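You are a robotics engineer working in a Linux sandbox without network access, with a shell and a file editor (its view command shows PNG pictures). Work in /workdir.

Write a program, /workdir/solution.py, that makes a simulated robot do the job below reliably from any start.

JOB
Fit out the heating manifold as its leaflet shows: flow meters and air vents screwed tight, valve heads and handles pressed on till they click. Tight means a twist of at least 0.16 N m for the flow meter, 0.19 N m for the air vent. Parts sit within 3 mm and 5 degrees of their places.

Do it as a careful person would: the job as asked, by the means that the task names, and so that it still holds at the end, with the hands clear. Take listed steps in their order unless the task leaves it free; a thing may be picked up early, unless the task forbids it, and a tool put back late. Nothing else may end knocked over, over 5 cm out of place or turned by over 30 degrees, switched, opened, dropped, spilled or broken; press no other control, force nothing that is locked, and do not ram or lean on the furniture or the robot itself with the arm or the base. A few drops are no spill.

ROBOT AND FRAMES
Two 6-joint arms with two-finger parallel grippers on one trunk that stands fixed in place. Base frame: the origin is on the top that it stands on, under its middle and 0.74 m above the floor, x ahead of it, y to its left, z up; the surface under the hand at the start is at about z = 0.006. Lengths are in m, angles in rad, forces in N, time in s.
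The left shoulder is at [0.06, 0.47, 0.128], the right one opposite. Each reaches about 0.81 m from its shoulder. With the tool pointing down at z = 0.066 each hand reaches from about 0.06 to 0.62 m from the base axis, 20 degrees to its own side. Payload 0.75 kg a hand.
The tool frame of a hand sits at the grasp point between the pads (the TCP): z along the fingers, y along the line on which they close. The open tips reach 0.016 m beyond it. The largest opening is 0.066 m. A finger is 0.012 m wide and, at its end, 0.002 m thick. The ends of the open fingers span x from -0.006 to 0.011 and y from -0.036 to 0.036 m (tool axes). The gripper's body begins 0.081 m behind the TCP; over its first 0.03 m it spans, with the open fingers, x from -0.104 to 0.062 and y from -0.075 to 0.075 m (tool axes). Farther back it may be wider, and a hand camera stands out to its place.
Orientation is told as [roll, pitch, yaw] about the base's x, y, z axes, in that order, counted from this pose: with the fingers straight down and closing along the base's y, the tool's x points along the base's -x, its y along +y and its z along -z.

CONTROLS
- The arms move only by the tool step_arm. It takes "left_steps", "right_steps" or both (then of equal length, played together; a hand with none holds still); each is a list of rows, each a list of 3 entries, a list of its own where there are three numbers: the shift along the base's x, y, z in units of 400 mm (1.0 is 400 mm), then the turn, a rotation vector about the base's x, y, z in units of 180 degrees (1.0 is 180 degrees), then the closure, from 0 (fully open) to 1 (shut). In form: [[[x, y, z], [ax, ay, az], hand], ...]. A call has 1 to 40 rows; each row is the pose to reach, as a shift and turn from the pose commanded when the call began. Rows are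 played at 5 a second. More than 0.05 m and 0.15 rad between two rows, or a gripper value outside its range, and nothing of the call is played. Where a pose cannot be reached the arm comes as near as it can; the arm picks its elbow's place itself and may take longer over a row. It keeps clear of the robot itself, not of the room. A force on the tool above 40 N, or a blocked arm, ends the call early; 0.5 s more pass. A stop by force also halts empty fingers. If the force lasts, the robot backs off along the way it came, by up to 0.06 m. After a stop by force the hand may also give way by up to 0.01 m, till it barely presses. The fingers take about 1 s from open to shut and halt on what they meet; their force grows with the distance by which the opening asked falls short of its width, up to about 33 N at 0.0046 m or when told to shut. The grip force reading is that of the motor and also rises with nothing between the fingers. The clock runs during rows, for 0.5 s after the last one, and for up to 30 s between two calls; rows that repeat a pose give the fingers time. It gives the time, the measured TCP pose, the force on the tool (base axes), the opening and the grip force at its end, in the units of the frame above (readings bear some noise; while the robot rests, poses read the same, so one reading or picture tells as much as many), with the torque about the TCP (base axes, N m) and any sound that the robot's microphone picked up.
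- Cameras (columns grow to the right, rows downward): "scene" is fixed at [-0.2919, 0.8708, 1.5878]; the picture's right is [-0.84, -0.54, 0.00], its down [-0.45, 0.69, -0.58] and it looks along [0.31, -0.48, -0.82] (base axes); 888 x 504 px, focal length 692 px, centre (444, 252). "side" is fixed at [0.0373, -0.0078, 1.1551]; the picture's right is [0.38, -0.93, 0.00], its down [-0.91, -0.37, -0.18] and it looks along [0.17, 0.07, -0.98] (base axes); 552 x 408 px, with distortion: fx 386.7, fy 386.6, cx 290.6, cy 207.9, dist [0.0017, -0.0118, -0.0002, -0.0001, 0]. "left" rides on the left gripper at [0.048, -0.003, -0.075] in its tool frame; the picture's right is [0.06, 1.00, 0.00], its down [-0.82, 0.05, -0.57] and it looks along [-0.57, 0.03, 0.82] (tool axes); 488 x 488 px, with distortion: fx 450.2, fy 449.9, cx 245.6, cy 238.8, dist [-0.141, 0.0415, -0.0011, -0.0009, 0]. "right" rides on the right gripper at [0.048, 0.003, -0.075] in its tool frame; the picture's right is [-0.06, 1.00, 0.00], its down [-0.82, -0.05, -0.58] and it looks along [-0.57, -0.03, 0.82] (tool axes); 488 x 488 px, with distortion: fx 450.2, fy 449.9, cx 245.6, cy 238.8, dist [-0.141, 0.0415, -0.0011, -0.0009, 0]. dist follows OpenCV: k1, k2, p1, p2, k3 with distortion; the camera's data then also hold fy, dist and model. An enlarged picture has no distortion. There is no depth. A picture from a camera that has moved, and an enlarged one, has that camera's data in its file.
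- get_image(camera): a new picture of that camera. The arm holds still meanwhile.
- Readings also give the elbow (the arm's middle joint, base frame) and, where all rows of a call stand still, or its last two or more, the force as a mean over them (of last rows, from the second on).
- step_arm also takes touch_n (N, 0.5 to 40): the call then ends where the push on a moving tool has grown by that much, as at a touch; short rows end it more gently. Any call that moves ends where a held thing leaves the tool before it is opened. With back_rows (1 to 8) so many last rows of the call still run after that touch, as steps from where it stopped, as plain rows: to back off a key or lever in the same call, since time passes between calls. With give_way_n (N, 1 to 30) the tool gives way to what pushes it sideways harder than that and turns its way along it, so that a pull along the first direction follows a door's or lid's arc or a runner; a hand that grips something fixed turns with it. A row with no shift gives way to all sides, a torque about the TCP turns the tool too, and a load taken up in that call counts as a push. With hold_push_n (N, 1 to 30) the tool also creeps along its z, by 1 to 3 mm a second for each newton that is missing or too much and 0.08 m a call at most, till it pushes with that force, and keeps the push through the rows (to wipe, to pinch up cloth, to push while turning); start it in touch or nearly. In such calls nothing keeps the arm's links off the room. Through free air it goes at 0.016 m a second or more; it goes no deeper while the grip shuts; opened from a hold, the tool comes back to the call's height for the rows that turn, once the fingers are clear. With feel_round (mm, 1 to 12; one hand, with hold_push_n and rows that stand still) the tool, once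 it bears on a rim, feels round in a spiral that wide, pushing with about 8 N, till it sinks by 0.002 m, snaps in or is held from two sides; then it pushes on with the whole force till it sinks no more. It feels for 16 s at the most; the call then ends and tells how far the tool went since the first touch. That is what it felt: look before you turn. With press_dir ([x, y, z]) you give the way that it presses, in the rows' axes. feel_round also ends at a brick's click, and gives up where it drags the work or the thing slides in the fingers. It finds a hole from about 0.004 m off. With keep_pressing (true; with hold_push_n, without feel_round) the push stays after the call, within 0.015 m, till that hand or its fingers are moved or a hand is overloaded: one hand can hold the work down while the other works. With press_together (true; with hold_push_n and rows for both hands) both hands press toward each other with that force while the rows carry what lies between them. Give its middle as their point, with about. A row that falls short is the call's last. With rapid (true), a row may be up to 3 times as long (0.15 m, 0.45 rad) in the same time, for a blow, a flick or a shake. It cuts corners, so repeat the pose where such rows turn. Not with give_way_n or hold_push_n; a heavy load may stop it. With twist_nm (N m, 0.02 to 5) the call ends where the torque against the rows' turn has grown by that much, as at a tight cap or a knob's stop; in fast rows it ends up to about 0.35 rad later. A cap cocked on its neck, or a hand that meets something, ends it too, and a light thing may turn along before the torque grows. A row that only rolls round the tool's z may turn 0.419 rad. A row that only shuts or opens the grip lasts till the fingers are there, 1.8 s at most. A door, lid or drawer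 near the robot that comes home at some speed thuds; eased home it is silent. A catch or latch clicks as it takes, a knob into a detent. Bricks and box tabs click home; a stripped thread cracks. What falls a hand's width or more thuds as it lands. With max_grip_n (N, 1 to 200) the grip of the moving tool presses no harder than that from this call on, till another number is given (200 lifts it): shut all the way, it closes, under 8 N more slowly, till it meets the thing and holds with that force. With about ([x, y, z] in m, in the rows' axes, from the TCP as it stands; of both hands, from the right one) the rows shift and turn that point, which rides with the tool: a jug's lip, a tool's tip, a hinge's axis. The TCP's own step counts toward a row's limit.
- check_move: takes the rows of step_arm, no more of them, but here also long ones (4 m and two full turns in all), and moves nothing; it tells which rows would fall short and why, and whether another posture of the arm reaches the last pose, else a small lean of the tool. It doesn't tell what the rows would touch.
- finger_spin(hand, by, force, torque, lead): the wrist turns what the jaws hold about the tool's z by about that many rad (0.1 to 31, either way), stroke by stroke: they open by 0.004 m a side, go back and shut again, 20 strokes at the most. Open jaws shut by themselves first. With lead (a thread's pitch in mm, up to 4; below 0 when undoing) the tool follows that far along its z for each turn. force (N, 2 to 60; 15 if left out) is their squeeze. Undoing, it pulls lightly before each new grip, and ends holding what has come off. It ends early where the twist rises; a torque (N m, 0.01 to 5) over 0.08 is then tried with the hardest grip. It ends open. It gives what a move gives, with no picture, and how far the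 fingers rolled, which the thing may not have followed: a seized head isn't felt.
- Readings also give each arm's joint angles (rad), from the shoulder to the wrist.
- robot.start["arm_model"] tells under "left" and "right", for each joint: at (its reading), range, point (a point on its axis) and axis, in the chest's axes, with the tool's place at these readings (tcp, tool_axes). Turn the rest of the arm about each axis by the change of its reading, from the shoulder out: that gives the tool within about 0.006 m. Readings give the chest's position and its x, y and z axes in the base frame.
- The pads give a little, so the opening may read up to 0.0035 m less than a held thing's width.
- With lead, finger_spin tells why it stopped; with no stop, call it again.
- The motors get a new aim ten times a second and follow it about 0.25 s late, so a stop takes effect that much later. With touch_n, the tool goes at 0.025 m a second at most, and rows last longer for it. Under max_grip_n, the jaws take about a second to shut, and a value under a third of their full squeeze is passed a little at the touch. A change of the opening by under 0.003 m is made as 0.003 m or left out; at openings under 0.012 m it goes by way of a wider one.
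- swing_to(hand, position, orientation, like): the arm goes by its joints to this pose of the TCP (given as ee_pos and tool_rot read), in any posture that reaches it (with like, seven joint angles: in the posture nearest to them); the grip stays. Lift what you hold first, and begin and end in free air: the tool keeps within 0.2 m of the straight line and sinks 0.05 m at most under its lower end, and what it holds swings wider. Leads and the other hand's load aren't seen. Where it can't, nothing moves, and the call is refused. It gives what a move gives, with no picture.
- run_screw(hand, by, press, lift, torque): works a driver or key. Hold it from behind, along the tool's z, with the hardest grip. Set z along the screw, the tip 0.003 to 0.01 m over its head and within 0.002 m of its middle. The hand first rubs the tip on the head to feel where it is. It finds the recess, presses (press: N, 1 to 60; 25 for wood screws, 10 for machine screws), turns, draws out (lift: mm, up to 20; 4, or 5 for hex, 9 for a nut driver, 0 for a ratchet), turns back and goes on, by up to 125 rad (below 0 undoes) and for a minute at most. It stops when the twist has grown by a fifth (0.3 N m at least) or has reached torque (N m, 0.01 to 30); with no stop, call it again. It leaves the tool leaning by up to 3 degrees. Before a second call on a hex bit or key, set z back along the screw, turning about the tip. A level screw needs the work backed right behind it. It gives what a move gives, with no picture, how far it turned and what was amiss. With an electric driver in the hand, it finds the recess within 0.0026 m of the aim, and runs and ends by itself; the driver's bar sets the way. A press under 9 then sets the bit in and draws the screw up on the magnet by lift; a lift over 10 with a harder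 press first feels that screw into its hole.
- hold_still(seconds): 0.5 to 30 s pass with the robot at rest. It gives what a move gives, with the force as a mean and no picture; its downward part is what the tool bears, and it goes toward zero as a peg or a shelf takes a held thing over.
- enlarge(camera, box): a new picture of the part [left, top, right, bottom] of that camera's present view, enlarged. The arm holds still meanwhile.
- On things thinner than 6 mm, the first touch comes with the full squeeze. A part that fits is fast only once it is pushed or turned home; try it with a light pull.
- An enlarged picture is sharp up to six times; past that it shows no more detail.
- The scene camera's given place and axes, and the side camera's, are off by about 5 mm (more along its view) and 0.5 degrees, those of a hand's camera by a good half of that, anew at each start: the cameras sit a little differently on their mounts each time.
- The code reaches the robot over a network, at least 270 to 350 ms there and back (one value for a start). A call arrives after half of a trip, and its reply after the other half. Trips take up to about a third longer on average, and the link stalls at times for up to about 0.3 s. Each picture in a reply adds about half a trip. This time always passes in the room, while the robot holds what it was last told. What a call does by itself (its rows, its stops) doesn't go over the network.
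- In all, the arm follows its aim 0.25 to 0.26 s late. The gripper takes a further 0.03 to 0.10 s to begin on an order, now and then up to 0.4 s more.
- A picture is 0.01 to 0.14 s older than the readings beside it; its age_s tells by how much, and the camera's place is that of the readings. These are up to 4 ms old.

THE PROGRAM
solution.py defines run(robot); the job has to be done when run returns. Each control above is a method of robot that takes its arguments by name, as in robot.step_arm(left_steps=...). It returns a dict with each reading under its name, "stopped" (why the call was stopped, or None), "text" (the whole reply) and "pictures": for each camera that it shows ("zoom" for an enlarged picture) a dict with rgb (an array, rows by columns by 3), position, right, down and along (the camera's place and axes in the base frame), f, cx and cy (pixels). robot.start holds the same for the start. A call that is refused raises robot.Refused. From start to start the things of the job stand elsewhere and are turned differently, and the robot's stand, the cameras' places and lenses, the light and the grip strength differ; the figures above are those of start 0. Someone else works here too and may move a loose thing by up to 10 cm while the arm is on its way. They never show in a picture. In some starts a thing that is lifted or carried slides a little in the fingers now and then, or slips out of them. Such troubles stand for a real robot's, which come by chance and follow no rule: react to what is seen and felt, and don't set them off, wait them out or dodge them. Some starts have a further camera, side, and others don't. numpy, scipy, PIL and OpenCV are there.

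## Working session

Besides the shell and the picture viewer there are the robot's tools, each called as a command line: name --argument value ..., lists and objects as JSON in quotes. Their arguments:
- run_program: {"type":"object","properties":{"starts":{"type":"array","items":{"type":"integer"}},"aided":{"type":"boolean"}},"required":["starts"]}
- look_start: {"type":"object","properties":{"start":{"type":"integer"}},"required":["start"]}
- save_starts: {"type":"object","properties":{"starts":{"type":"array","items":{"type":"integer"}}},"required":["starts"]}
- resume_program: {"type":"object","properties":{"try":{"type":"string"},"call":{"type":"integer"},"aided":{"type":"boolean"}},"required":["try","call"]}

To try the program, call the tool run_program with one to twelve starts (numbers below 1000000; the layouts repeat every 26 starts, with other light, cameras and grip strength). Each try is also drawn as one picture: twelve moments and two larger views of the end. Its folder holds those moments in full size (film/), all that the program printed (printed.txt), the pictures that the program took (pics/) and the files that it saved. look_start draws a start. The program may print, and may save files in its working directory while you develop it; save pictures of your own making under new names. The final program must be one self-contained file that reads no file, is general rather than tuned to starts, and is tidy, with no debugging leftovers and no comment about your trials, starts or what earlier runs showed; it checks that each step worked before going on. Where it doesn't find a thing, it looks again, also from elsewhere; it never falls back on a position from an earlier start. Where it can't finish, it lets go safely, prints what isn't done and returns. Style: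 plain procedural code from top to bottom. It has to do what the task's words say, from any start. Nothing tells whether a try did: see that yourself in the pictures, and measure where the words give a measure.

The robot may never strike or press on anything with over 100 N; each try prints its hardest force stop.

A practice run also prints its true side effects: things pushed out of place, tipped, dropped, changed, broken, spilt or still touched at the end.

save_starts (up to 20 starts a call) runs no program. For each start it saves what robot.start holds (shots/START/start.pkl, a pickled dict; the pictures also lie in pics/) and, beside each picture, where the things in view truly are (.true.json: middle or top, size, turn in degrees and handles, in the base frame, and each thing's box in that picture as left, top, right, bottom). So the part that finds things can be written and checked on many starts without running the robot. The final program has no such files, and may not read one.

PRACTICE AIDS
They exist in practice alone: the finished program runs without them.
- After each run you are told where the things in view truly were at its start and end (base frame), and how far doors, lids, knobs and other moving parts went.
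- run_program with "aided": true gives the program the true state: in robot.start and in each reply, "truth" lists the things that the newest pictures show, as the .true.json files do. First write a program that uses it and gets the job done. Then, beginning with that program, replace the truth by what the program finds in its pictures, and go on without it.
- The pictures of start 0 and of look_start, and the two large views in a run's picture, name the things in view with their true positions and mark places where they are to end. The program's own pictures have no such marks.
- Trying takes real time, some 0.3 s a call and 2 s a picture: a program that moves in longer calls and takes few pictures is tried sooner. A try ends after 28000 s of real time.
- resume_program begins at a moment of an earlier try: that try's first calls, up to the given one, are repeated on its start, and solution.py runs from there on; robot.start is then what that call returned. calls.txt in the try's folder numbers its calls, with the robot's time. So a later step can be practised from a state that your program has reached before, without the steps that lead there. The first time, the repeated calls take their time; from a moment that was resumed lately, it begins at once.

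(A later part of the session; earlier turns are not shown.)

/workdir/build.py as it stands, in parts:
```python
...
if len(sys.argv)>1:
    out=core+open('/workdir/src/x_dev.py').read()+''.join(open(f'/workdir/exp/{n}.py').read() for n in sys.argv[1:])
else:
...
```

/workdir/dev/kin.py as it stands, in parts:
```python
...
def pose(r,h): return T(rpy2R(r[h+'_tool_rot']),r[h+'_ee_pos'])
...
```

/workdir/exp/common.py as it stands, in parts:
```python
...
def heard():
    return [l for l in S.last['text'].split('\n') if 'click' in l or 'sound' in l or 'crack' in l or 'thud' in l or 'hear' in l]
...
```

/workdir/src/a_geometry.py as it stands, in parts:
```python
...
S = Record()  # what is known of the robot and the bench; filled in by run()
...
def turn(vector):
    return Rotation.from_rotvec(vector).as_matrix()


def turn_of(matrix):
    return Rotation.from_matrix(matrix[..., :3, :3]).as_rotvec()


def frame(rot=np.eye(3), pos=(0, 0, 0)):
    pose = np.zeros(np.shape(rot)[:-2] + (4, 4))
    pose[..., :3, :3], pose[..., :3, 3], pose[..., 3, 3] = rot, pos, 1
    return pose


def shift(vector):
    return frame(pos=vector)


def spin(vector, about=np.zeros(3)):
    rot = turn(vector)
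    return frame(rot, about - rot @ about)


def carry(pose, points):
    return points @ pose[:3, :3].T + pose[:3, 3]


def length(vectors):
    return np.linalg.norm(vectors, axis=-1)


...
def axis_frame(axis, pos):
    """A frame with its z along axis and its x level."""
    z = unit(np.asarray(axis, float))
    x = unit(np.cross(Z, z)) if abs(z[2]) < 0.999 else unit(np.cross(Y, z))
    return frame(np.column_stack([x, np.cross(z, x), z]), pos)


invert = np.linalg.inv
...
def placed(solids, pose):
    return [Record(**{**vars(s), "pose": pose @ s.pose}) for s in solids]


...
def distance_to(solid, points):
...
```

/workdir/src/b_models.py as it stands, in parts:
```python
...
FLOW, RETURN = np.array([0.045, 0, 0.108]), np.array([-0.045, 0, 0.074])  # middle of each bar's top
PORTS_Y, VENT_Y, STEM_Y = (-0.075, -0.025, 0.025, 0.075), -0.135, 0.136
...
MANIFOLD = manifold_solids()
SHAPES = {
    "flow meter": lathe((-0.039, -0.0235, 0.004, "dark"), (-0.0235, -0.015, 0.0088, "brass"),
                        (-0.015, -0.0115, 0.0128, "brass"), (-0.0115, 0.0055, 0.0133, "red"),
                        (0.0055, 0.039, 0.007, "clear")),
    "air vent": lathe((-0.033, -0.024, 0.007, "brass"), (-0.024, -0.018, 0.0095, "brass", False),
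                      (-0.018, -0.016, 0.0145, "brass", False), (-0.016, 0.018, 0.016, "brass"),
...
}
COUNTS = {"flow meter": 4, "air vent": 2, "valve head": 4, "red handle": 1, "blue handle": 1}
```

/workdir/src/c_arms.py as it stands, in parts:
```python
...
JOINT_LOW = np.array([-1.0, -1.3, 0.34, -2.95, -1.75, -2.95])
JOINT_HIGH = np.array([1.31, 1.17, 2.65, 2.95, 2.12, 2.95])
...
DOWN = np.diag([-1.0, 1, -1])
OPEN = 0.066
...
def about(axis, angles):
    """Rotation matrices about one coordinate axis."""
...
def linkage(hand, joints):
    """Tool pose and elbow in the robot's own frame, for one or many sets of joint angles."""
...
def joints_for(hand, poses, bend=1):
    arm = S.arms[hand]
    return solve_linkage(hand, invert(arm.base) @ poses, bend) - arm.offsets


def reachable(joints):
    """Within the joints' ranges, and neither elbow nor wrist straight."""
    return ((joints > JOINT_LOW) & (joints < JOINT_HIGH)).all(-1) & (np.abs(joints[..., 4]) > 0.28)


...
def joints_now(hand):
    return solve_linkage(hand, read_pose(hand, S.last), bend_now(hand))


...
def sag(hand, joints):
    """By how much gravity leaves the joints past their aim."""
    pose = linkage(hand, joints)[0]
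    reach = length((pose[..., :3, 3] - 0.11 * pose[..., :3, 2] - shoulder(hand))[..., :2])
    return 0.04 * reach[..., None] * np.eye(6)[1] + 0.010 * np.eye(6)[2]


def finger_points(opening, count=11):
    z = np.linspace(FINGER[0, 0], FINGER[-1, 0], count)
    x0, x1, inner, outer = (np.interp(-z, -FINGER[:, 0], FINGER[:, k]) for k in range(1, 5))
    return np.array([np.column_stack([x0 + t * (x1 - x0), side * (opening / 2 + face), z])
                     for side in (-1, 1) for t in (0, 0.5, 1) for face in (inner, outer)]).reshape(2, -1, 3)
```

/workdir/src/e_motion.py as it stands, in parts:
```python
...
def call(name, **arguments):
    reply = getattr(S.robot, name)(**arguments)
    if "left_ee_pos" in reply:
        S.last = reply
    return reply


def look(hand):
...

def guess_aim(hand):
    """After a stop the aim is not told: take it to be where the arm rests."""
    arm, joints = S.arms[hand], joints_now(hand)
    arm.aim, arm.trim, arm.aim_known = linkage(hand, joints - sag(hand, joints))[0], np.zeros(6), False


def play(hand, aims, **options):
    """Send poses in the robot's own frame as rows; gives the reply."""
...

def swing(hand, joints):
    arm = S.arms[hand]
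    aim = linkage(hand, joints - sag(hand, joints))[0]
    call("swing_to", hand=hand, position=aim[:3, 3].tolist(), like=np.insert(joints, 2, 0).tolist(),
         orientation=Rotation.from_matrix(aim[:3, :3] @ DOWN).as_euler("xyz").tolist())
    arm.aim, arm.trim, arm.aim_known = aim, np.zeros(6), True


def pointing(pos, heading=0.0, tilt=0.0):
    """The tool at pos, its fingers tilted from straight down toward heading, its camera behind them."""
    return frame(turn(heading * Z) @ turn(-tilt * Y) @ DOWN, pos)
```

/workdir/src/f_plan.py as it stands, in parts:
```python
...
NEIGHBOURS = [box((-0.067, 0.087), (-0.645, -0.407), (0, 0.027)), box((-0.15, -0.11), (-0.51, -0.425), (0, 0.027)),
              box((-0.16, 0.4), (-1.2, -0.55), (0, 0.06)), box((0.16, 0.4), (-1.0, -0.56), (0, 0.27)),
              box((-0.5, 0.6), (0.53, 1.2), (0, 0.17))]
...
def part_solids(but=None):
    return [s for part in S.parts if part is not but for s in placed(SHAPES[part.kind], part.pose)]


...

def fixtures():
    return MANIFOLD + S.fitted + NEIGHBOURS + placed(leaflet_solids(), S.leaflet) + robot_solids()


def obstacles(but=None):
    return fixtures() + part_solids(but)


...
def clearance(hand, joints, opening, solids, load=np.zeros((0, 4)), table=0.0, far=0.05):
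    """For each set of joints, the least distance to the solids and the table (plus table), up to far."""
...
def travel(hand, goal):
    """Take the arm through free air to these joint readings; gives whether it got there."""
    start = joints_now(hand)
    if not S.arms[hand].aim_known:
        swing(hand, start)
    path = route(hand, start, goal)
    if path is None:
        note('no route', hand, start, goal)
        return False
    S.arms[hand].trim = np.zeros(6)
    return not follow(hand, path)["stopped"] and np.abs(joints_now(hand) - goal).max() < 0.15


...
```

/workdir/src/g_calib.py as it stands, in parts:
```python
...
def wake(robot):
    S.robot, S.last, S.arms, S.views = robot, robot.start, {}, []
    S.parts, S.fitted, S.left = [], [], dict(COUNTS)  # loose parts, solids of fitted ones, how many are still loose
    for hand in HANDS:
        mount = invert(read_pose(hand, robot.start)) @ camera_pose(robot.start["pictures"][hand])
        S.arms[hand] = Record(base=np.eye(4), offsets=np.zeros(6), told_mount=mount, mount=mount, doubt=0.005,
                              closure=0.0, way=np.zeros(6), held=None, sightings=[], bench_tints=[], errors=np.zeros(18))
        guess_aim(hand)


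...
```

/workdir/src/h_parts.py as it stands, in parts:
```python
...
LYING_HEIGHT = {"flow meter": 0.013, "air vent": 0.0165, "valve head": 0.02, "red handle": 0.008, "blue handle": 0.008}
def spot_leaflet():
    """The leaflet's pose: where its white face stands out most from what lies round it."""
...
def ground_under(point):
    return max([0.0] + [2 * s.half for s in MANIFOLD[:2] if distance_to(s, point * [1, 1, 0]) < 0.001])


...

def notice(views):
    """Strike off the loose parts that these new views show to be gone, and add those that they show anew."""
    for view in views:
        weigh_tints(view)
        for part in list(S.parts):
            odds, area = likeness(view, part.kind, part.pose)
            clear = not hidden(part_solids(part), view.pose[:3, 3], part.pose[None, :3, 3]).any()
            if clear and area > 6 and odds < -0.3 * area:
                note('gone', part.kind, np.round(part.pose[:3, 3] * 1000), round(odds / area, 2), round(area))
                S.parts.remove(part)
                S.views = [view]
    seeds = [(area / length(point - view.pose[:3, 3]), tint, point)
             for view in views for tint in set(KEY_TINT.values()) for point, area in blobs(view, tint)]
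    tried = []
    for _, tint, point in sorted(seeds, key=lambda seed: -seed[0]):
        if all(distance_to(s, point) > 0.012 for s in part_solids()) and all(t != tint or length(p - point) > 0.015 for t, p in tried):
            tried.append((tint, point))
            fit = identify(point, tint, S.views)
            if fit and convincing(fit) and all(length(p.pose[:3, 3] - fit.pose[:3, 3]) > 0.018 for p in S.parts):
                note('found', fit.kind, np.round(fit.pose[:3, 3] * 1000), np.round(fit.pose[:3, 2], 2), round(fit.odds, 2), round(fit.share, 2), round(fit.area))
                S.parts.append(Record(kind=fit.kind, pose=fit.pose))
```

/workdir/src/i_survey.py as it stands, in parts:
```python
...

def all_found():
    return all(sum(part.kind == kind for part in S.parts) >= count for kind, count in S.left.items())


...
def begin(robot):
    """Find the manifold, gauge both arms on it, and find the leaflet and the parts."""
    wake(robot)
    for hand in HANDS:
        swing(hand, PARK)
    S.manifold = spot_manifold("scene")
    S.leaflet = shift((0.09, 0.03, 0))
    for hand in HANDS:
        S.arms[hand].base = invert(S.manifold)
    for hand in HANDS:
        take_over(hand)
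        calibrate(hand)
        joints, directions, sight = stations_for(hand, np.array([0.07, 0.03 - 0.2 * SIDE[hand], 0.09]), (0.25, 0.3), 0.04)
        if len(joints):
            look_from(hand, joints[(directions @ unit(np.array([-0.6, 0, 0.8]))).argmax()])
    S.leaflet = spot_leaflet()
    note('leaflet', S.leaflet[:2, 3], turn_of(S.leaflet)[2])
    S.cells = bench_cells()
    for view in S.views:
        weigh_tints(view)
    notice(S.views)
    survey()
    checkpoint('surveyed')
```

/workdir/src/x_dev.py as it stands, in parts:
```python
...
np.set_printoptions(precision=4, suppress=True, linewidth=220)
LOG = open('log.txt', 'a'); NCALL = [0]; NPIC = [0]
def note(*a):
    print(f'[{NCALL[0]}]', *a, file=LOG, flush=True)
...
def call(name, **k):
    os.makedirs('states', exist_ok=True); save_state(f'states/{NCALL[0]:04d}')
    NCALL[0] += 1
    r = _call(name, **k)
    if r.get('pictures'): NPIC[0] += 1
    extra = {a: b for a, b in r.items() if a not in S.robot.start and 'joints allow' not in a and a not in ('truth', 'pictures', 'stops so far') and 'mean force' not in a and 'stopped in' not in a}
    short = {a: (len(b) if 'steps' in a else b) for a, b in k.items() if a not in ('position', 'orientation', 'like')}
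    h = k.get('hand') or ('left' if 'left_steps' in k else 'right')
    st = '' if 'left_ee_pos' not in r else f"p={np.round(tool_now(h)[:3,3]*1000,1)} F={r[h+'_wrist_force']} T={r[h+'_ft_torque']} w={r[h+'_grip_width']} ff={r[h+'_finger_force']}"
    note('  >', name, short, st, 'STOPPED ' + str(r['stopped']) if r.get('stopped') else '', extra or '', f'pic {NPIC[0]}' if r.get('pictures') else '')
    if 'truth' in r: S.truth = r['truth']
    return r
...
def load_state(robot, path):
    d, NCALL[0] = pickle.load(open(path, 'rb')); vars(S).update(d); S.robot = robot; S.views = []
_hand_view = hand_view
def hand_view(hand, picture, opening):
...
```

View /workdir/tmp/a.png

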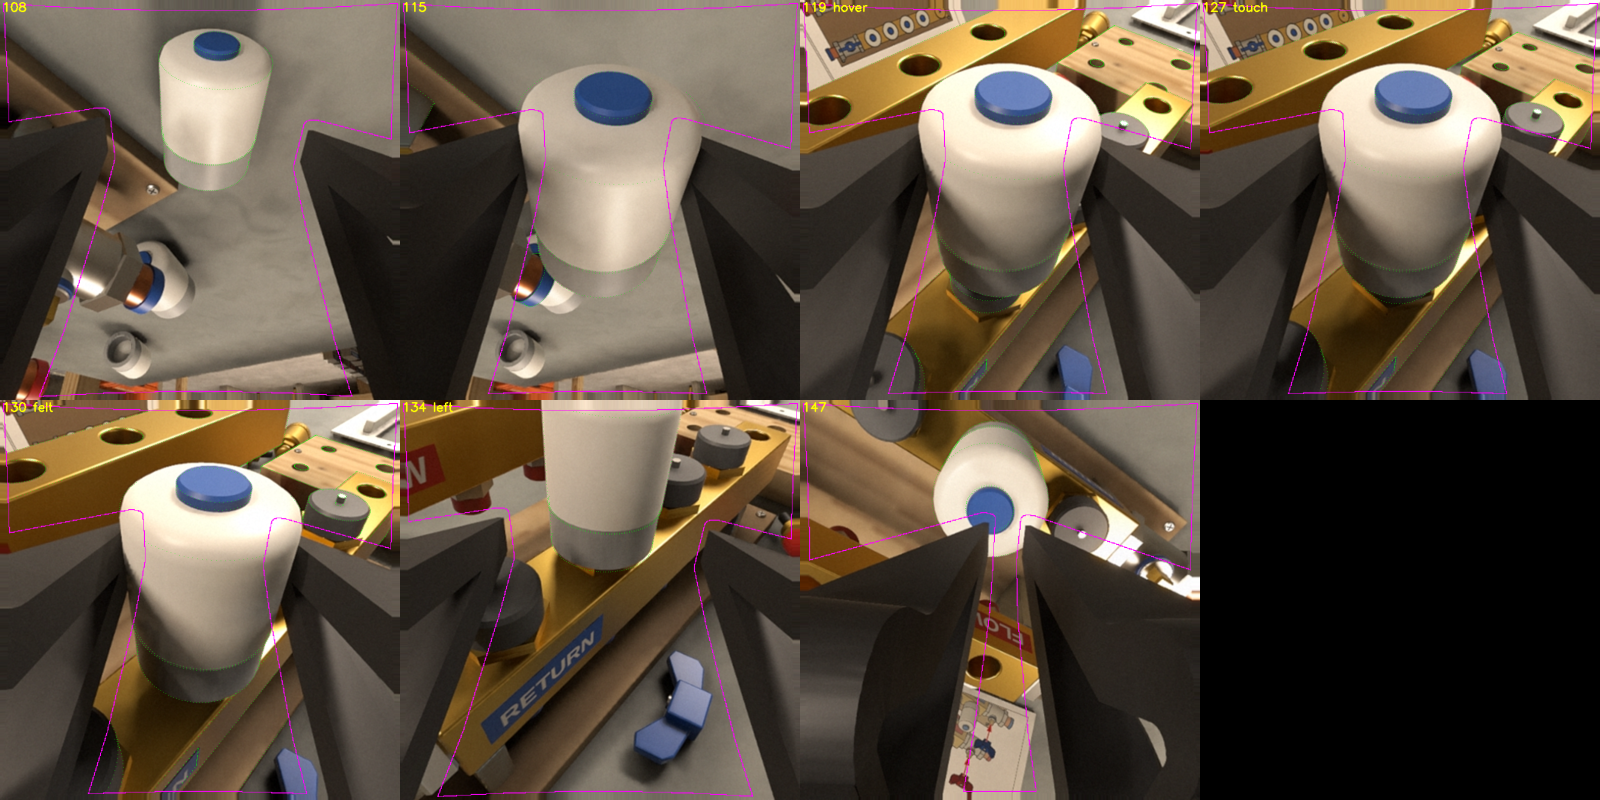

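```bash
cd /workdir && ls dev tmp shots | head -120; cat shots/0/*.true.json 2>/dev/null | head -c 900; ls shots/0 shots/0/pics; grep -l "true.json" dev/* tmp/*.py
```

```text
dev:
__pycache__
ba.py
col.py
fitarm.py
fitcam.py
io_.py
kin.py
lib.py
mot.py
sheet.py
spy.py
vis.py

shots:
0
1
10
11
12
13
14
15
16
17
18
19
2
20
21
22
23
24
25
3
4
5
6
7
8
9

tmp:
019_start30.png
019_start42.png
a.png
b.png
ba.pkl
body.pkl
c.png
cam.pkl
mont.py
ortho_0.png
ortho_12.png
ortho_16.png
ortho_20.png
ortho_24.png
ortho_4.png
ortho_8.png
t.py
t1.py
t2.py
t3.py
t4.py
t5.py
t6.py
shots/0:
pics
start.pkl

shots/0/pics:
000_left.json
000_left.png
000_left.true.json
000_right.json
000_right.png
000_right.true.json
000_scene.json
000_scene.png
000_scene.true.json
000_side.json
000_side.png
000_side.true.json
tmp/t4.py
tmp/t5.pygrep: dev/__pycache__: Is a directory
```

```bash
cd /workdir && head -c 1200 shots/0/pics/000_scene.true.json; echo; sed -n 1,40p tmp/t5.py | cut -c1-260; grep found runs/020_start26/log.txt | cut -c1-200; python3 - <<'E'
import json
for t in json.load(open('/workdir/shots/0/pics/000_scene.true.json')): print(t['name'],t['centre'],t['yaw'],t['tilt'],t.get('size'))
E
```

```text
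{"time_s": 0.0, "things": [{"name": "flow meter", "centre": [0.469, -0.252, 0.013], "size": [0.026, 0.026, 0.078], "yaw": 133.0, "tilt": 90, "foot_top_z": [-0.003, 0.028], "box": [422, 177, 448, 184]}, {"name": "flow meter", "centre": [0.395, -0.192, 0.013], "size": [0.026, 0.026, 0.078], "yaw": -109.0, "tilt": 90, "foot_top_z": [-0.003, 0.028], "box": [441, 198, 454, 213]}, {"name": "flow meter", "centre": [0.238, -0.144, 0.013], "size": [0.026, 0.026, 0.078], "yaw": -133.0, "tilt": 90, "foot_top_z": [-0.003, 0.028], "box": [476, 227, 489, 251]}, {"name": "flow meter", "centre": [0.108, -0.102, 0.013], "size": [0.026, 0.026, 0.078], "yaw": 80.0, "tilt": 90, "foot_top_z": [0.0, 0.026], "box": [505, 260, 525, 280]}, {"name": "air vent", "centre": [0.285, -0.368, 0.017], "size": [0.034, 0.034, 0.066], "yaw": -30.0, "tilt": 88, "foot_top_z": [-0.004, 0.038], "box": [496, 172, 518, 186]}, {"name": "air vent", "centre": [0.435, -0.311, 0.016], "size": [0.034, 0.034, 0.066], "yaw": -176.0, "tilt": 88, "foot_top_z": [-0.005, 0.037], "box": [448, 164, 463, 181]}, {"name": "valve head", "centre": [0.471, 0.096, 0.02], "size": [0.04, 0.04, 0.055], "yaw": -96.0, "tilt": 90, "foot_top_z": [0.0
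exec(open('/workdir/dev/lib.py').read())
import functools
def load_run(run):
    F=sorted(glob.glob(f'runs/{run}/views/*.pkl')); load_view(F[-1]); V=[load_view(f,True) for f in F]
    for v,f in zip(V,F): v.name=f[-8:-4]
    for a in S.arms.values(): a.bench_tints=[]
    S.views=V; S.parts=[]; return V
def truth(start):
    ym=min((0,.05,.1,.2),key=lambda y:abs(S.manifold[1,3]+.005-y)); T={}
    T=json.load(open(f'shots/{start%26}/pics/000_scene.true.json'))['things']
    for cam in ('side','left','right'):
        f=f'shots/{start%26}/pics/000_{cam}.true.json'
        if os.path.exists(f): T+=[t for t in json.load(open(f))['things'] if t['centre'] not in [x['centre'] for x in T]]
    for t in T: t['p']=np.array(t['centre'])-[0.345,ym-0.005,0]
    return T
if __name__=='__main__':
  for run in sys.argv[1:]:
    V=load_run(run); T=truth(int(run.split('start')[1])); t0=time.time(); S.leaflet=spot_leaflet(); 
    print(run,'leaflet',S.leaflet[:2,3],turn_of(S.leaflet)[2],[(t['p'],t['yaw']) for t in T if 'leaflet' in t['name']],time.time()-t0)
    cc={h:bench_cells(h) for h in (0.0,0.018)}; _bc=bench_cells; bench_cells=cc.get
    t0=time.time()
    for v in V[::-1]: weigh_tints(v)
    print('tints',time.time()-t0)
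    seeds=sorted([(area/length(p-v.pose[:3,3]),tint,p,v.name) for v in V for tint in set(KEY_TINT.values()) for p,area in blobs(v,tint)],key=lambda s:-s[0]); print(len(seeds),time.time()-t0)
    tried=[]; ims=[]
    for w,tint,p,name in seeds:
        if any(t==tint and length(q-p)<0.015 for t,q in tried) or any(distance_to(s,p)<0.012 for s in part_solids()): continue
        tried.append((tint,p)); f=identify(p,tint,V)
        if f is None: continue
        c=f.pose[:3,3]; t=min(T,key=lambda t:length(t['p']-c)); ok=f.odds>0.8 and f.share>0.5 and f.area>4
        print(f"{'OK ' if ok else '-- '}{name} {tint:6s}{f.kind:12s} odds {f.odds:.2f} area {f.area:.0f} share {f.share:.2f} merit {f.merit:.1f} at {np.round(c*1000)} tilt {np.degrees(np.arccos(f.pose[2,2])):.0f} | {t['name']} {np.round((c-t['p'])*1000)} {t['t
        if ok: S.parts.append(Record(kind=f.kind,pose=f.pose,state='loose'))
        v=views_of(c,V); 
        if v:
            v=v[0]; im=draw(canvas(v,2),v,placed(SHAPES[f.kind],f.pose),(0,255,0) if ok else (0,0,255)); u=(project(v,c)*2).astype(int); im=np.pad(im,((120,120),(120,120),(0,0)))
            ims.append(label(im[u[1]:u[1]+240,u[0]:u[0]+240].copy(),f'{len(tried)} {f.kind}'))
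    print(len(S.parts),time.time()-t0); sheet(ims,8,f'tmp/{run}.png'); bench_cells=_bc
[73] found valve head [-126.  140.   20.] [-0.68 -0.73 -0.  ] 1.62 0.72 92
[73] found valve head [ -3. 232.  19.] [-0.33 -0.94 -0.01] 2.18 0.76 95
[73] found valve head [126. 101.  19.] [ 0.12  0.99 -0.  ] 1.71 0.58 76
[73] found air vent [  89. -307.   15.] [ 0.25 -0.97  0.02] 1.02 0.56 66
[73] found blue handle [-98.  26.   7.] [ 0.98  0.22 -0.01] 2.63 0.67 42
[73] found red handle [-216.  161.    7.] [ 1.    0.06 -0.01] 2.5 0.71 28
[73] found air vent [ -60. -359.   17.] [-0.54 -0.84  0.02] 0.87 0.58 57
[73] found flow meter [  50. -187.   13.] [-0.94  0.33  0.01] 1.29 0.66 54
[73] found flow meter [-107. -139.   13.] [-0.74  0.68 -0.02] 1.35 0.67 55
[73] found flow meter [ 124. -248.   13.] [0.73 0.68 0.03] 1.37 0.68 54
[73] found flow meter [-237.  -98.   13.] [ 0.17  0.99 -0.03] 1.44 0.73 45
[104] found valve head [164. 353.  20.] [0.4  0.92 0.02] 0.95 0.67 84Traceback (most recent call last):
  File "<stdin>", line 2, in <module>
TypeError: string indices must be integers, not 'str'
```

```bash
cd /workdir && cp -r src tmp/src_ctx3 && python3 - <<'E'
import re
def sub(f,a,b,n=1):
    s=open(f).read(); assert a in s,(f,a); open(f,'w').write(s.replace(a,b) if n==0 else s.replace(a,b,n))
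# seats
sub('src/b_models.py','''COUNTS = {"flow meter": 4, "air vent": 2, "valve head": 4, "red handle": 1, "blue handle": 1}
''','''# Where the middle of each part sits when it is home, in the leaflet's order.
HOMES = {
    "flow meter": [shift(FLOW + y * Y + 0.015 * Z) for y in PORTS_Y],
    "air vent": [shift(top + VENT_Y * Y + 0.024 * Z) for top in (FLOW, RETURN)],
    "valve head": [shift(RETURN + y * Y + 0.0335 * Z) for y in PORTS_Y],
    "red handle": [shift(FLOW + STEM_Y * Y + 0.017 * Z) @ spin(np.pi / 2 * Z)],
    "blue handle": [shift(RETURN + STEM_Y * Y + 0.017 * Z) @ spin(np.pi / 2 * Z)],
}
''')
sub('src/g_calib.py','''    S.parts, S.fitted, S.left = [], [], dict(COUNTS)  # loose parts, solids of fitted ones, how many are still loose
''','''    S.parts, S.heard = [], []  # the loose parts; the sounds so far
    S.seats = [Record(kind=kind, pose=pose, state="empty") for kind in HOMES for pose in HOMES[kind]]
''')
sub('src/g_calib.py','way=np.zeros(6), held=None,','way=np.zeros(6), trim=np.zeros(6), held=None,')
sub('src/g_calib.py','''errors=np.zeros(18))
        guess_aim(hand)
''','''errors=np.zeros(18))
''')
sub('src/f_plan.py','''def fixtures():
    return MANIFOLD + S.fitted + NEIGHBOURS''','''def fixtures(but=None):
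    fitted = [s for seat in S.seats if seat.state != "empty" and seat is not but for s in placed(SHAPES[seat.kind], seat.pose)]
    return MANIFOLD + fitted + NEIGHBOURS''')
sub('src/f_plan.py','return fixtures() + part_solids(but)','return fixtures(but) + part_solids(but)')
sub('src/f_plan.py','''    if not S.arms[hand].aim_known:
        swing(hand, start)
''','')
sub('src/i_survey.py','''    return all(sum(part.kind == kind for part in S.parts) >= count for kind, count in S.left.items())''','''    return all(sum(part.kind == kind for part in S.parts) >= len(empty_seats(kind)) for kind in HOMES)''')
sub('src/i_survey.py','def all_found():','''def empty_seats(kind):
    return [seat for seat in S.seats if seat.kind == kind and seat.state == "empty"]


def all_found():''')
sub('src/e_motion.py','''        S.last = reply
''','''        S.last = reply
    if reply.get("heard"):
        S.heard.append(str(reply["heard"]))
''')
sub('src/e_motion.py','''def guess_aim(hand):
    """After a stop the aim is not told: take it to be where the arm rests."""
    arm, joints = S.arms[hand], joints_now(hand)
    arm.aim, arm.trim, arm.aim_known = linkage(hand, joints - sag(hand, joints))[0], np.zeros(6), False


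''','''def swing(hand, joints):
    arm = S.arms[hand]
    arm.aim = linkage(hand, joints - sag(hand, joints) + arm.trim)[0]
    call("swing_to", hand=hand, position=arm.aim[:3, 3].tolist(), like=np.insert(joints, 2, 0).tolist(),
         orientation=Rotation.from_matrix(arm.aim[:3, :3] @ DOWN).as_euler("xyz").tolist())


def relax(hand):
    """Aim the arm at where it is. After a stop or a push the robot does not tell its aim."""
    try:
        swing(hand, joints_now(hand))
    except S.robot.Refused:
        note('relax refused')
        S.arms[hand].trim = np.zeros(6)


''')
sub('src/e_motion.py','            guess_aim(hand)\n','            relax(hand)\n')
s=open('src/e_motion.py').read()
i=s.rindex('def swing(hand, joints):'); j=s.index('def pointing')
open('src/e_motion.py','w').write(s[:i]+s[j:])
sub('src/x_dev.py',"h = k.get('hand') or ('left' if 'left_steps' in k else 'right')","h = ACT[0] = k.get('hand') or ('left' if 'left_steps' in k else 'right' if 'right_steps' in k else ACT[0])")
sub('src/x_dev.py',"NPIC = [0]\n","NPIC = [0]; ACT = ['left']\n")
sub('src/x_dev.py',"vars(S).update(d); S.robot = robot; S.views = []","""vars(S).update(d); S.robot = robot; S.views = []
    if not hasattr(S, 'seats'): S.heard = []; S.seats = [Record(kind=kind, pose=pose, state="empty") for kind in HOMES for pose in HOMES[kind]]""")
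sub('src/x_dev.py',"'STOPPED ' + str(r['stopped'])","'STOPPED ' + str(r['stopped'])[:90]")
E
cat > src/j_grips.py <<'E'
# ---------------------------------------------------------------- choosing grips

# For each part: its width where it is gripped from the side, and how far above its middle that is.
GRIP_WIDTH = {"flow meter": 0.0266, "air vent": 0.032, "valve head": 0.04, "red handle": 0.056, "blue handle": 0.056}
GRIP_HEIGHT = {"flow meter": -0.002, "air vent": 0.004, "valve head": 0.006, "red handle": 0.005, "blue handle": 0.005}
PAD_X = 0.002  # the pads' middle in the tool frame
CIRCLE = np.arange(36) * np.pi / 18
SLANTS = np.radians(np.arange(30, 151, 7.5))
GOOD_PLAN = 2.6


def is_handle(kind):
    return kind.endswith("handle")


def opening_for(kind, spare=0.016):
    return min(GRIP_WIDTH[kind] + spare, OPEN)


def grip_pose(kind, slant, flip, depth):
    """The tool in the part's frame: slanted away from its top, closing along its x, the part depth toward the tips."""
    return (shift(GRIP_HEIGHT[kind] * Z) @ spin(slant * X) @ frame(DOWN) @ spin((flip - 0.5) * np.pi * Z)
            @ shift((-PAD_X, 0, -depth)))


def turned_about_axis(kind, pose):
    """The poses in which the part looks the same."""
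    if is_handle(kind):
        return pose @ frame(about(2, np.array([0, np.pi])))
    return axis_frame(pose[:3, 2], pose[:3, 3]) @ frame(about(2, CIRCLE))


def rate_paths(hand, paths, opening, solids):
    """For short paths of tool poses: how well the arm can follow each (below 0: not at all), and its joints."""
    merits, postures = np.full(len(paths), -1.0), np.zeros((*paths.shape[:2], 6))
    for bend in (1, -1):
        joints = joints_for(hand, paths, bend)
        able = np.nonzero(reachable(joints).all(1) & (np.abs(np.diff(joints, axis=1)).max((1, 2)) < 0.6))[0]
        if len(able):
            joints = joints[able]
            gaps = clearance(hand, joints.reshape(-1, 6), opening, solids, table=0.008, far=0.011).reshape(len(able), -1).min(1)
            merit = (np.where(gaps > 0.002, 1 + 100 * np.minimum(gaps, 0.01), -9) - 0.04 * np.abs(joints[:, 0, 3])
                     - np.maximum(0.6 - np.abs(joints[..., 4]).min(1), 0) - np.maximum(0.7 - joints[..., 2].min(1), 0)
                     - 1.5 * np.maximum(0.25 - np.minimum(joints - JOINT_LOW, JOINT_HIGH - joints)[..., [3, 5]].min((1, 2)), 0))
            better = merit > merits[able]
            merits[able[better]], postures[able[better]] = merit[better], joints[better]
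    return merits, postures


def grip_depth(kind, tool, ground):
    """How far the tool has to stay back from a part on the ground for its fingertips to keep off the ground."""
    tips = carry(tool, finger_points(opening_for(kind), 4).reshape(-1, 3))
    return round(max((ground + 0.003 - tips[:, 2].min()) / max(-tool[2, 2], 0.01), 0.002) / 0.002) * 0.002


def approaches(tools):
    return np.stack([tools @ shift(-back * Z) for back in (0.055, 0.025, 0)], 1)


def ways_to_pick(hand, part):
    """For each grip (slant, flip, depth) that can be taken on the part, the best way to take it."""
    kind, ground, styles, tools = part.kind, ground_under(part.pose[:3, 3]), [], []
    for slant, flip, twin in product(SLANTS, (0, 1), turned_about_axis(kind, part.pose)):
        tool = twin @ grip_pose(kind, slant, flip, 0)
        if tool[2, 2] < -0.3 and abs(tool[2, 1]) < 0.4 and grip_depth(kind, tool, ground) < 0.013:
            styles.append((slant, flip, grip_depth(kind, tool, ground)))
            tools.append(tool @ shift(-styles[-1][2] * Z))
    if not tools:
        return {}
    tools = np.array(tools)
    merits, postures = rate_paths(hand, approaches(tools), opening_for(kind), obstacles(part))
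    merits = np.where(merits > 0, np.maximum(merits - 0.8 * np.abs(tools[:, 2, 1]) - 15 * np.array(styles)[:, 2], 0.01), -1)
    return {styles[i]: Record(merit=merits[i], joints=postures[i], tool=tools[i]) for i in np.argsort(merits) if merits[i] > 0}


def rate_puts(hand, kind, tools):
    """For each tool pose: how well a held part can be lowered to it and left there, and the joints on the way."""
    paths = np.stack([shift(0.045 * Z) @ tools, shift(0.02 * Z) @ tools, tools, tools @ shift(-0.04 * Z)], 1)
    merits, postures = rate_paths(hand, paths, opening_for(kind, 0.01), obstacles())
    return np.where(tools[:, 2, 2] < 0.05, merits, -1), postures


def next_seats(kind):
    """The empty seats that leave no gap between fitted parts, where the fingers would lack room."""
    row = [seat for seat in S.seats if seat.kind == kind]
    filled = [i for i, seat in enumerate(row) if seat.state != "empty"]
    return [seat for i, seat in enumerate(row) if seat.state == "empty" and (not filled or {i - 1, i + 1} & set(filled))]


def way_to_seat(hand, kind, grip):
    """The best way to set a part (grip: its pose in the tool frame) on one of the next seats, or None."""
    seats, poses = zip(*[(seat, pose) for seat in next_seats(kind) for pose in turned_about_axis(kind, seat.pose)])
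    tools = np.array(poses) @ invert(grip)
    if tools[0, 2, 2] > 0.05:
        return None
    merits, postures = rate_puts(hand, kind, tools)
    best = merits.argmax()
    merit = merits[best] - 0.6 * max(tools[best, 2, 2] + 0.6, 0)
    return Record(merit=merit, joints=postures[best], tool=tools[best], seat=seats[best]) if merits[best] > 0 else None


def seat_merit(hand, kind, style):
    """How well a grip serves to set the part on its seat; kept until the seats change."""
    key = (hand, kind, style, tuple(seat.state for seat in S.seats))
    if key not in S.known_merits:
        way = way_to_seat(hand, kind, invert(grip_pose(kind, *style)))
        S.known_merits[key] = way.merit if way else -9
    return S.known_merits[key]


def lay_bys(kind):
    """Poses in which a part may be laid on the free bench, and how well it goes on to its seat from each."""
    spots = np.array(list(product(np.arange(-0.2, -0.04, 0.035), np.arange(-0.33, 0.4, 0.05), [LYING_HEIGHT[kind]])))
    spots = spots[np.min([distance_to(s, spots) for s in obstacles()], 0) > 0.045]
    poses = np.array([axis_frame(turn(yaw * Z) @ X, spot) @ spin(np.pi * Z) for spot in spots for yaw in CIRCLE[::3]])
    onward = np.zeros(len(poses))
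    for hand, slant, flip in product(HANDS, SLANTS[2:9:2], (0, 1)):
        style = (slant, flip, grip_depth(kind, poses[0] @ grip_pose(kind, slant, flip, 0), 0))
        if seat_merit(hand, kind, style) > 0:
            merits = rate_paths(hand, approaches(poses @ grip_pose(kind, *style)), opening_for(kind), obstacles())[0]
            onward = np.maximum(onward, (merits > 0) * (merits + seat_merit(hand, kind, style)))
    return poses, cv2.blur(onward.reshape(len(spots), -1), (3, 1)).ravel() * 0.3 + 0.7 * onward


def way_to_lay_by(hand, kind, grip, places):
    """The best way to lay a held part down so that it can be taken anew, or None."""
    poses, onward = places
    if not is_handle(kind):
        sideways = invert(grip)[:3, 1]
        grip = grip @ spin(np.arctan2(sideways[1], sideways[0]) * Z)
    tools = np.concatenate([poses @ invert(grip), poses @ spin(np.pi * Z) @ invert(grip)])
    merits, postures = rate_puts(hand, kind, tools)
    merits = np.where(merits > 0, merits + np.tile(onward, 2) - 0.5 * length(tools[:, :3, 3]) + 0.3, -1)
    best = merits.argmax()
    return Record(merit=merits[best], joints=postures[best], tool=tools[best]) if merits[best] > 0 else None


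def choose_pick(kind):
    """The part of this kind to take next, the hand and the way, or None.

    Best is a grip that also serves to set the part on its seat; else one with which it can be laid by.
    """
    picks = [(part, hand, style, way) for part in S.parts if part.kind == kind
             for hand in HANDS for style, way in ways_to_pick(hand, part).items()]
    if not picks:
        return None
    merits = [way.merit + seat_merit(hand, kind, style) - 0.3 * part.failures for part, hand, style, way in picks]
    if max(merits) < GOOD_PLAN:
        places = lay_bys(kind)
        for i in np.argsort([-way.merit + 0.3 * abs(style[0] - np.pi / 2) for _, _, style, way in picks])[:10]:
            part, hand, style, way = picks[i]
            detour = way_to_lay_by(hand, kind, invert(grip_pose(kind, *style)), places)
            if detour:
                merits[i] = max(merits[i], way.merit + detour.merit - 4.8 - 0.3 * part.failures)
    part, hand, style, way = picks[int(np.argmax(merits))]
    note('choose', kind, np.round(part.pose[:3, 3] * 1000), hand, np.round(style, 3), 'pick', round(way.merit, 2), 'seat', round(seat_merit(hand, kind, style), 2), 'total', round(max(merits), 2), len(picks))
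    return part, hand, way


E
python3 - <<'E'
def sub(f,a,b):
    s=open(f).read(); assert a in s,(f,a); open(f,'w').write(s.replace(a,b,1))
sub('/workdir/src/g_calib.py',"S.parts, S.heard = [], []  # the loose parts; the sounds so far","S.parts, S.heard, S.known_merits = [], [], {}  # the loose parts; the sounds so far")
sub('/workdir/src/h_parts.py',"Record(kind=fit.kind, pose=fit.pose))","Record(kind=fit.kind, pose=fit.pose, failures=0))")
sub('/workdir/src/x_dev.py',"    if not hasattr(S, 'seats'):","    S.known_merits = {}\n    for p in S.parts: p.failures = getattr(p, 'failures', 0)\n    if not hasattr(S, 'seats'):")
E
cat >> dev/lib.py <<'E'
def load_state(run,n=None):
    run=glob.glob(f'/workdir/runs/{run}*')[0]
    f=f'{run}/states/{n:04d}.pkl' if n is not None else sorted(glob.glob(run+'/states/*.pkl'))[-1]
    d,_=pickle.load(open(f,'rb')); vars(S).clear(); vars(S).update(d); S.views=[]; S.known_merits={}
    for p in S.parts: p.failures=getattr(p,'failures',0)
    if not hasattr(S,'seats'): S.heard=[]; S.seats=[Record(kind=kind,pose=pose,state="empty") for kind in HOMES for pose in HOMES[kind]]
E
cat > tmp/t7.py <<'E'
exec(open('/workdir/dev/lib.py').read())
for run in sys.argv[1:]:
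    load_state(run); print(run,np.round(S.manifold[:2,3],3))
    for kind in HOMES:
        for it in range(12):
            if not empty_seats(kind): break
            t=time.time(); c=choose_pick(kind)
            if not c:
                print('  NO PICK',[(np.round(p.pose[:3,3]*1000),np.round(p.pose[:3,2],2)) for p in S.parts if p.kind==kind]); S.parts=[p for p in S.parts if p.kind!=kind]
                for s in empty_seats(kind): s.state='fast'
                break
            part,hand,way=c; grip=invert(way.tool)@part.pose; S.parts.remove(part)
            if not is_handle(kind): grip=grip
            w=way_to_seat(hand,kind,grip)
            if w and w.merit>0.9: w.seat.state='fast'; print('     seat',np.round(w.seat.pose[:2,3],3),round(w.merit,2),round(time.time()-t,1),'s')
            else:
                w=way_to_lay_by(hand,kind,grip,lay_bys(kind)); part.pose=w.tool@grip; S.parts.append(part); print('     LAY BY',np.round(part.pose[:3,3]*1000),np.round(part.pose[:3,2],2),round(w.merit,2),round(time.time()-t,1),'s')
E
python3 tmp/t7.py 020_start26 020_start33
```

```text
020_start26 [0.345 0.027]
choose flow meter [ 124. -248.   13.] right [1.178 1.    0.012] pick 1.3 seat 1.42 total 2.72 27Traceback (most recent call last):
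  File "/workdir/tmp/t7.py", line 12, in <module>
    part,hand,way=c; grip=invert(way.tool)@part.pose; S.parts.remove(part)
                                                      ~~~~~~~~~~~~~~^^^^^^
ValueError: The truth value of an array with more than one element is ambiguous. Use a.any() or a.all()
```

```bash
cd /workdir && python3 - <<'E'
def sub(f,a,b):
    s=open(f).read(); assert a in s,(f,a); open(f,'w').write(s.replace(a,b,1))
sub('src/h_parts.py',"                S.parts.remove(part)\n","                strike_off(part)\n")
sub('src/h_parts.py',"def notice(views):","def strike_off(part):\n    S.parts = [other for other in S.parts if other is not part]\n\n\ndef notice(views):")
sub('tmp/t7.py',"S.parts.remove(part)","strike_off(part)")
sub('exp/common.py',"S.parts.remove(part)","strike_off(part)")
sub('exp/common.py',"abs(S.manifold[1,3]+.005-y)","abs(invert(S.arms['left'].base)[1,3]/2+invert(S.arms['right'].base)[1,3]/2+.005-y)")
sub('src/i_survey.py',"    S.leaflet = spot_leaflet()\n","    S.manifold[:3, 3] = np.mean([invert(S.arms[hand].base)[:3, 3] for hand in HANDS], 0)\n    S.leaflet = spot_leaflet()\n")
sub('dev/lib.py',"    for p in S.parts: p.failures","    print(np.round(S.manifold[:2,3],3),np.round(turn_of(S.manifold),3),[np.round(invert(a.base)[:2,3],3) for a in S.arms.values()]); S.manifold[:3, 3] = np.mean([invert(S.arms[hand].base)[:3, 3] for hand in HANDS], 0)\n    for p in S.parts: p.failures")
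E
python3 tmp/t7.py 020_start26 020_start33
```

```text
[0.345 0.027] [0.018 0.001 0.017] [array([ 0.339, -0.008]), array([0.337, 0.001])]
020_start26 [ 0.338 -0.003]
choose flow meter [ 124. -248.   13.] right [1.178 1.    0.012] pick 1.3 seat 1.42 total 2.72 27
     seat [ 0.045 -0.075] 1.42 3.1 s
choose flow meter [-107. -139.   13.] right [1.44  0.    0.012] pick 1.62 seat -9 total 2.3 5
     LAY BY [-200. -180.   13.] [ 1. -0.  0.] 5.48 8.0 s
choose flow meter [-200. -180.   13.] right [0.916 1.    0.01 ] pick 1.83 seat 1.44 total 3.27 20
     seat [ 0.045 -0.025] 1.44 1.6 s
  NO PICK [(array([  50., -187.,   13.]), array([-0.94,  0.33,  0.01])), (array([-237.,  -98.,   13.]), array([ 0.17,  0.99, -0.03]))]
choose air vent [ -60. -359.   17.] right [1.44  0.    0.002] pick 1.96 seat 1.71 total 3.67 40
     seat [ 0.045 -0.135] 1.71 2.8 s
  NO PICK [(array([  89., -307.,   15.]), array([ 0.25, -0.97,  0.02]))]
choose valve head [164. 353.  20.] left [0.916 1.    0.002] pick 1.95 seat 1.96 total 3.91 153
     seat [-0.045  0.075] 1.96 9.8 s
choose valve head [-126.  140.   20.] right [1.178 1.    0.012] pick 1.3 seat 1.62 total 2.91 78
     seat [-0.045  0.025] 1.62 3.0 s
choose valve head [ -3. 232.  19.] left [1.833 1.    0.002] pick 1.96 seat -9 total 3.03 44
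     LAY BY [-60. 270.  20.] [ 0.5   0.87 -0.  ] 5.88 10.9 s
choose valve head [-60. 270.  20.] left [0.524 1.    0.002] pick 1.94 seat 1.99 total 3.92 73
     seat [-0.045 -0.025] 1.99 3.0 s
choose valve head [126. 101.  19.] left [1.44  0.    0.006] pick 1.0 seat -9 total -1.27 1
     LAY BY [-165.   20.   20.] [ 0.5  -0.87  0.  ] 2.53 4.4 s
choose valve head [-165.   20.   20.] right [1.047 1.    0.012] pick 1.24 seat 1.89 total 3.12 32
     seat [-0.045 -0.075] 1.89 1.6 s
  NO PICK [(array([-216.,  161.,    7.]), array([ 1.  ,  0.06, -0.01]))]
  NO PICK [(array([-98.,  26.,   7.]), array([ 0.98,  0.22, -0.01]))]
[ 0.338 -0.024] [-0.011  0.002 -0.005] [array([0.365, 0.001]), array([0.332, 0.004])]
020_start33 [0.348 0.003]
choose flow meter [-173. -252.   13.] right [0.916 1.    0.01 ] pick 1.82 seat 1.44 total 3.27 80
     seat [ 0.045 -0.025] 1.44 6.2 s
choose flow meter [ 137. -275.   13.] right [0.916 1.    0.008] pick 1.85 seat 1.33 total 3.18 56
     seat [ 0.045 -0.075] 1.33 3.4 s
choose flow meter [-164. -156.   13.] right [1.571 0.    0.006] pick 1.91 seat -9 total 2.42 16
     LAY BY [-165.  -80.   13.] [0.5  0.87 0.  ] 5.31 6.1 s
choose flow meter [-165.  -80.   13.] left [1.178 1.    0.008] pick 1.86 seat 1.26 total 3.13 27
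     seat [0.045 0.025] 1.26 1.5 s
  NO PICK [(array([ -75., -338.,   11.]), array([-1.  , -0.04, -0.05]))]
choose air vent [ 103. -349.   17.] right [1.309 1.    0.004] pick 1.93 seat 1.76 total 3.69 56
     seat [ 0.045 -0.135] 1.76 3.7 s
  NO PICK [(array([  9., -57.,  29.]), array([-1.  ,  0.06,  0.01]))]
choose valve head [-159.  129.   21.] left [0.916 0.    0.002] pick 1.97 seat 1.96 total 3.93 198
     seat [-0.045  0.075] 1.96 9.8 s
choose valve head [-103.  246.   22.] left [1.047 0.    0.002] pick 1.67 seat 1.47 total 3.13 136
     seat [-0.045  0.025] 1.45 3.2 s
choose valve head [145. 279.  22.] left [1.571 1.    0.002] pick 1.97 seat -9 total 3.1 100
     LAY BY [-200.  220.   20.] [1. 0. 0.] 5.93 11.9 s
choose valve head [-200.  220.   20.] left [0.785 1.    0.002] pick 1.95 seat 1.8 total 3.75 91
     seat [-0.045 -0.025] 1.8 2.3 s
choose valve head [-209.  336.   21.] left [1.571 0.    0.008] pick 1.54 seat -9 total 2.3 42
     LAY BY [-200.  120.   20.] [ 0.87 -0.5  -0.  ] 5.56 10.7 s
choose valve head [-200.  120.   20.] right [1.047 1.    0.012] pick 1.52 seat 1.89 total 3.41 36
     seat [-0.045 -0.075] 1.89 1.6 s
choose red handle [-57. 381.   8.] left [1.571 0.    0.012] pick 1.82 seat -9 total 3.11 7
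     LAY BY [-200.  220.    8.] [ 1. -0. -0.] 6.1 8.8 s
choose red handle [-200.  220.    8.] left [1.571 1.    0.01 ] pick 1.85 seat -9 total 3.14 7
     LAY BY [-200.  220.    8.] [ 1.  0. -0.] 6.1 8.2 s
choose red handle [-200.  220.    8.] left [1.571 1.    0.01 ] pick 1.85 seat -9 total 3.14 7
     LAY BY [-200.  220.    8.] [ 1. -0. -0.] 6.1 8.3 s
choose red handle [-200.  220.    8.] left [1.571 1.    0.01 ] pick 1.85 seat -9 total 3.14 7
     LAY BY [-200.  220.    8.] [ 1.  0. -0.] 6.1 8.5 s
choose red handle [-200.  220.    8.] left [1.571 1.    0.01 ] pick 1.85 seat -9 total 3.14 7
     LAY BY [-200.  220.    8.] [ 1. -0. -0.] 6.1 8.5 s
choose red handle [-200.  220.    8.] left [1.571 1.    0.01 ] pick 1.85 seat -9 total 3.14 7
     LAY BY [-200.  220.    8.] [ 1.  0. -0.] 6.1 8.4 s
choose red handle [-200.  220.    8.] left [1.571 1.    0.01 ] pick 1.85 seat -9 total 3.14 7
     LAY BY [-200.  220.    8.] [ 1. -0. -0.] 6.1 8.1 s
choose red handle [-200.  220.    8.] left [1.571 1.    0.01 ] pick 1.85 seat -9 total 3.14 7
     LAY BY [-200.  220.    8.] [ 1.  0. -0.] 6.1 8.5 s
choose red handle [-200.  220.    8.] left [1.571 1.    0.01 ] pick 1.85 seat -9 total 3.14 7
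     LAY BY [-200.  220.    8.] [ 1. -0. -0.] 6.1 8.5 s
choose red handle [-200.  220.    8.] left [1.571 1.    0.01 ] pick 1.85 seat -9 total 3.14 7
     LAY BY [-200.  220.    8.] [ 1.  0. -0.] 6.1 8.6 s
choose red handle [-200.  220.    8.] left [1.571 1.    0.01 ] pick 1.85 seat -9 total 3.14 7
     LAY BY [-200.  220.    8.] [ 1. -0. -0.] 6.1 8.5 s
choose red handle [-200.  220.    8.] left [1.571 1.    0.01 ] pick 1.85 seat -9 total 3.14 7
     LAY BY [-200.  220.    8.] [ 1.  0. -0.] 6.1 8.5 s
choose blue handle [ 13. 236.   8.] left [1.571 1.    0.012] pick 1.25 seat -9 total -1.33 2
     LAY BY [-165.   20.    8.] [1. 0. 0.] 2.22 1.6 s
choose blue handle [-165.   20.    8.] left [1.571 1.    0.01 ] pick 1.85 seat -9 total -0.74 3
     LAY BY [-165.   20.    8.] [ 1. -0. -0.] 2.22 1.6 s
choose blue handle [-165.   20.    8.] left [1.571 1.    0.01 ] pick 1.85 seat -9 total -0.74 3
     LAY BY [-165.   20.    8.] [ 1.  0. -0.] 2.22 1.6 s
choose blue handle [-165.   20.    8.] left [1.571 1.    0.01 ] pick 1.85 seat -9 total -0.74 3
     LAY BY [-165.   20.    8.] [ 1. -0. -0.] 2.22 1.6 s
choose blue handle [-165.   20.    8.] left [1.571 1.    0.01 ] pick 1.85 seat -9 total -0.74 3
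     LAY BY [-165.   20.    8.] [ 1.  0. -0.] 2.22 1.6 s
choose blue handle [-165.   20.    8.] left [1.571 1.    0.01 ] pick 1.85 seat -9 total -0.74 3
     LAY BY [-165.   20.    8.] [ 1. -0. -0.] 2.22 1.6 s
choose blue handle [-165.   20.    8.] left [1.571 1.    0.01 ] pick 1.85 seat -9 total -0.74 3
     LAY BY [-165.   20.    8.] [ 1.  0. -0.] 2.22 1.5 s
choose blue handle [-165.   20.    8.] left [1.571 1.    0.01 ] pick 1.85 seat -9 total -0.74 3
     LAY BY [-165.   20.    8.] [ 1. -0. -0.] 2.22 1.5 s
choose blue handle [-165.   20.    8.] left [1.571 1.    0.01 ] pick 1.85 seat -9 total -0.74 3
     LAY BY [-165.   20.    8.] [ 1.  0. -0.] 2.22 1.5 s
choose blue handle [-165.   20.    8.] left [1.571 1.    0.01 ] pick 1.85 seat -9 total -0.74 3
     LAY BY [-165.   20.    8.] [ 1. -0. -0.] 2.22 1.5 s
choose blue handle [-165.   20.    8.] left [1.571 1.    0.01 ] pick 1.85 seat -9 total -0.74 3
     LAY BY [-165.   20.    8.] [ 1.  0. -0.] 2.22 1.5 s
choose blue handle [-165.   20.    8.] left [1.571 1.    0.01 ] pick 1.85 seat -9 total -0.74 3
     LAY BY [-165.   20.    8.] [ 1. -0. -0.] 2.22 1.6 s
```

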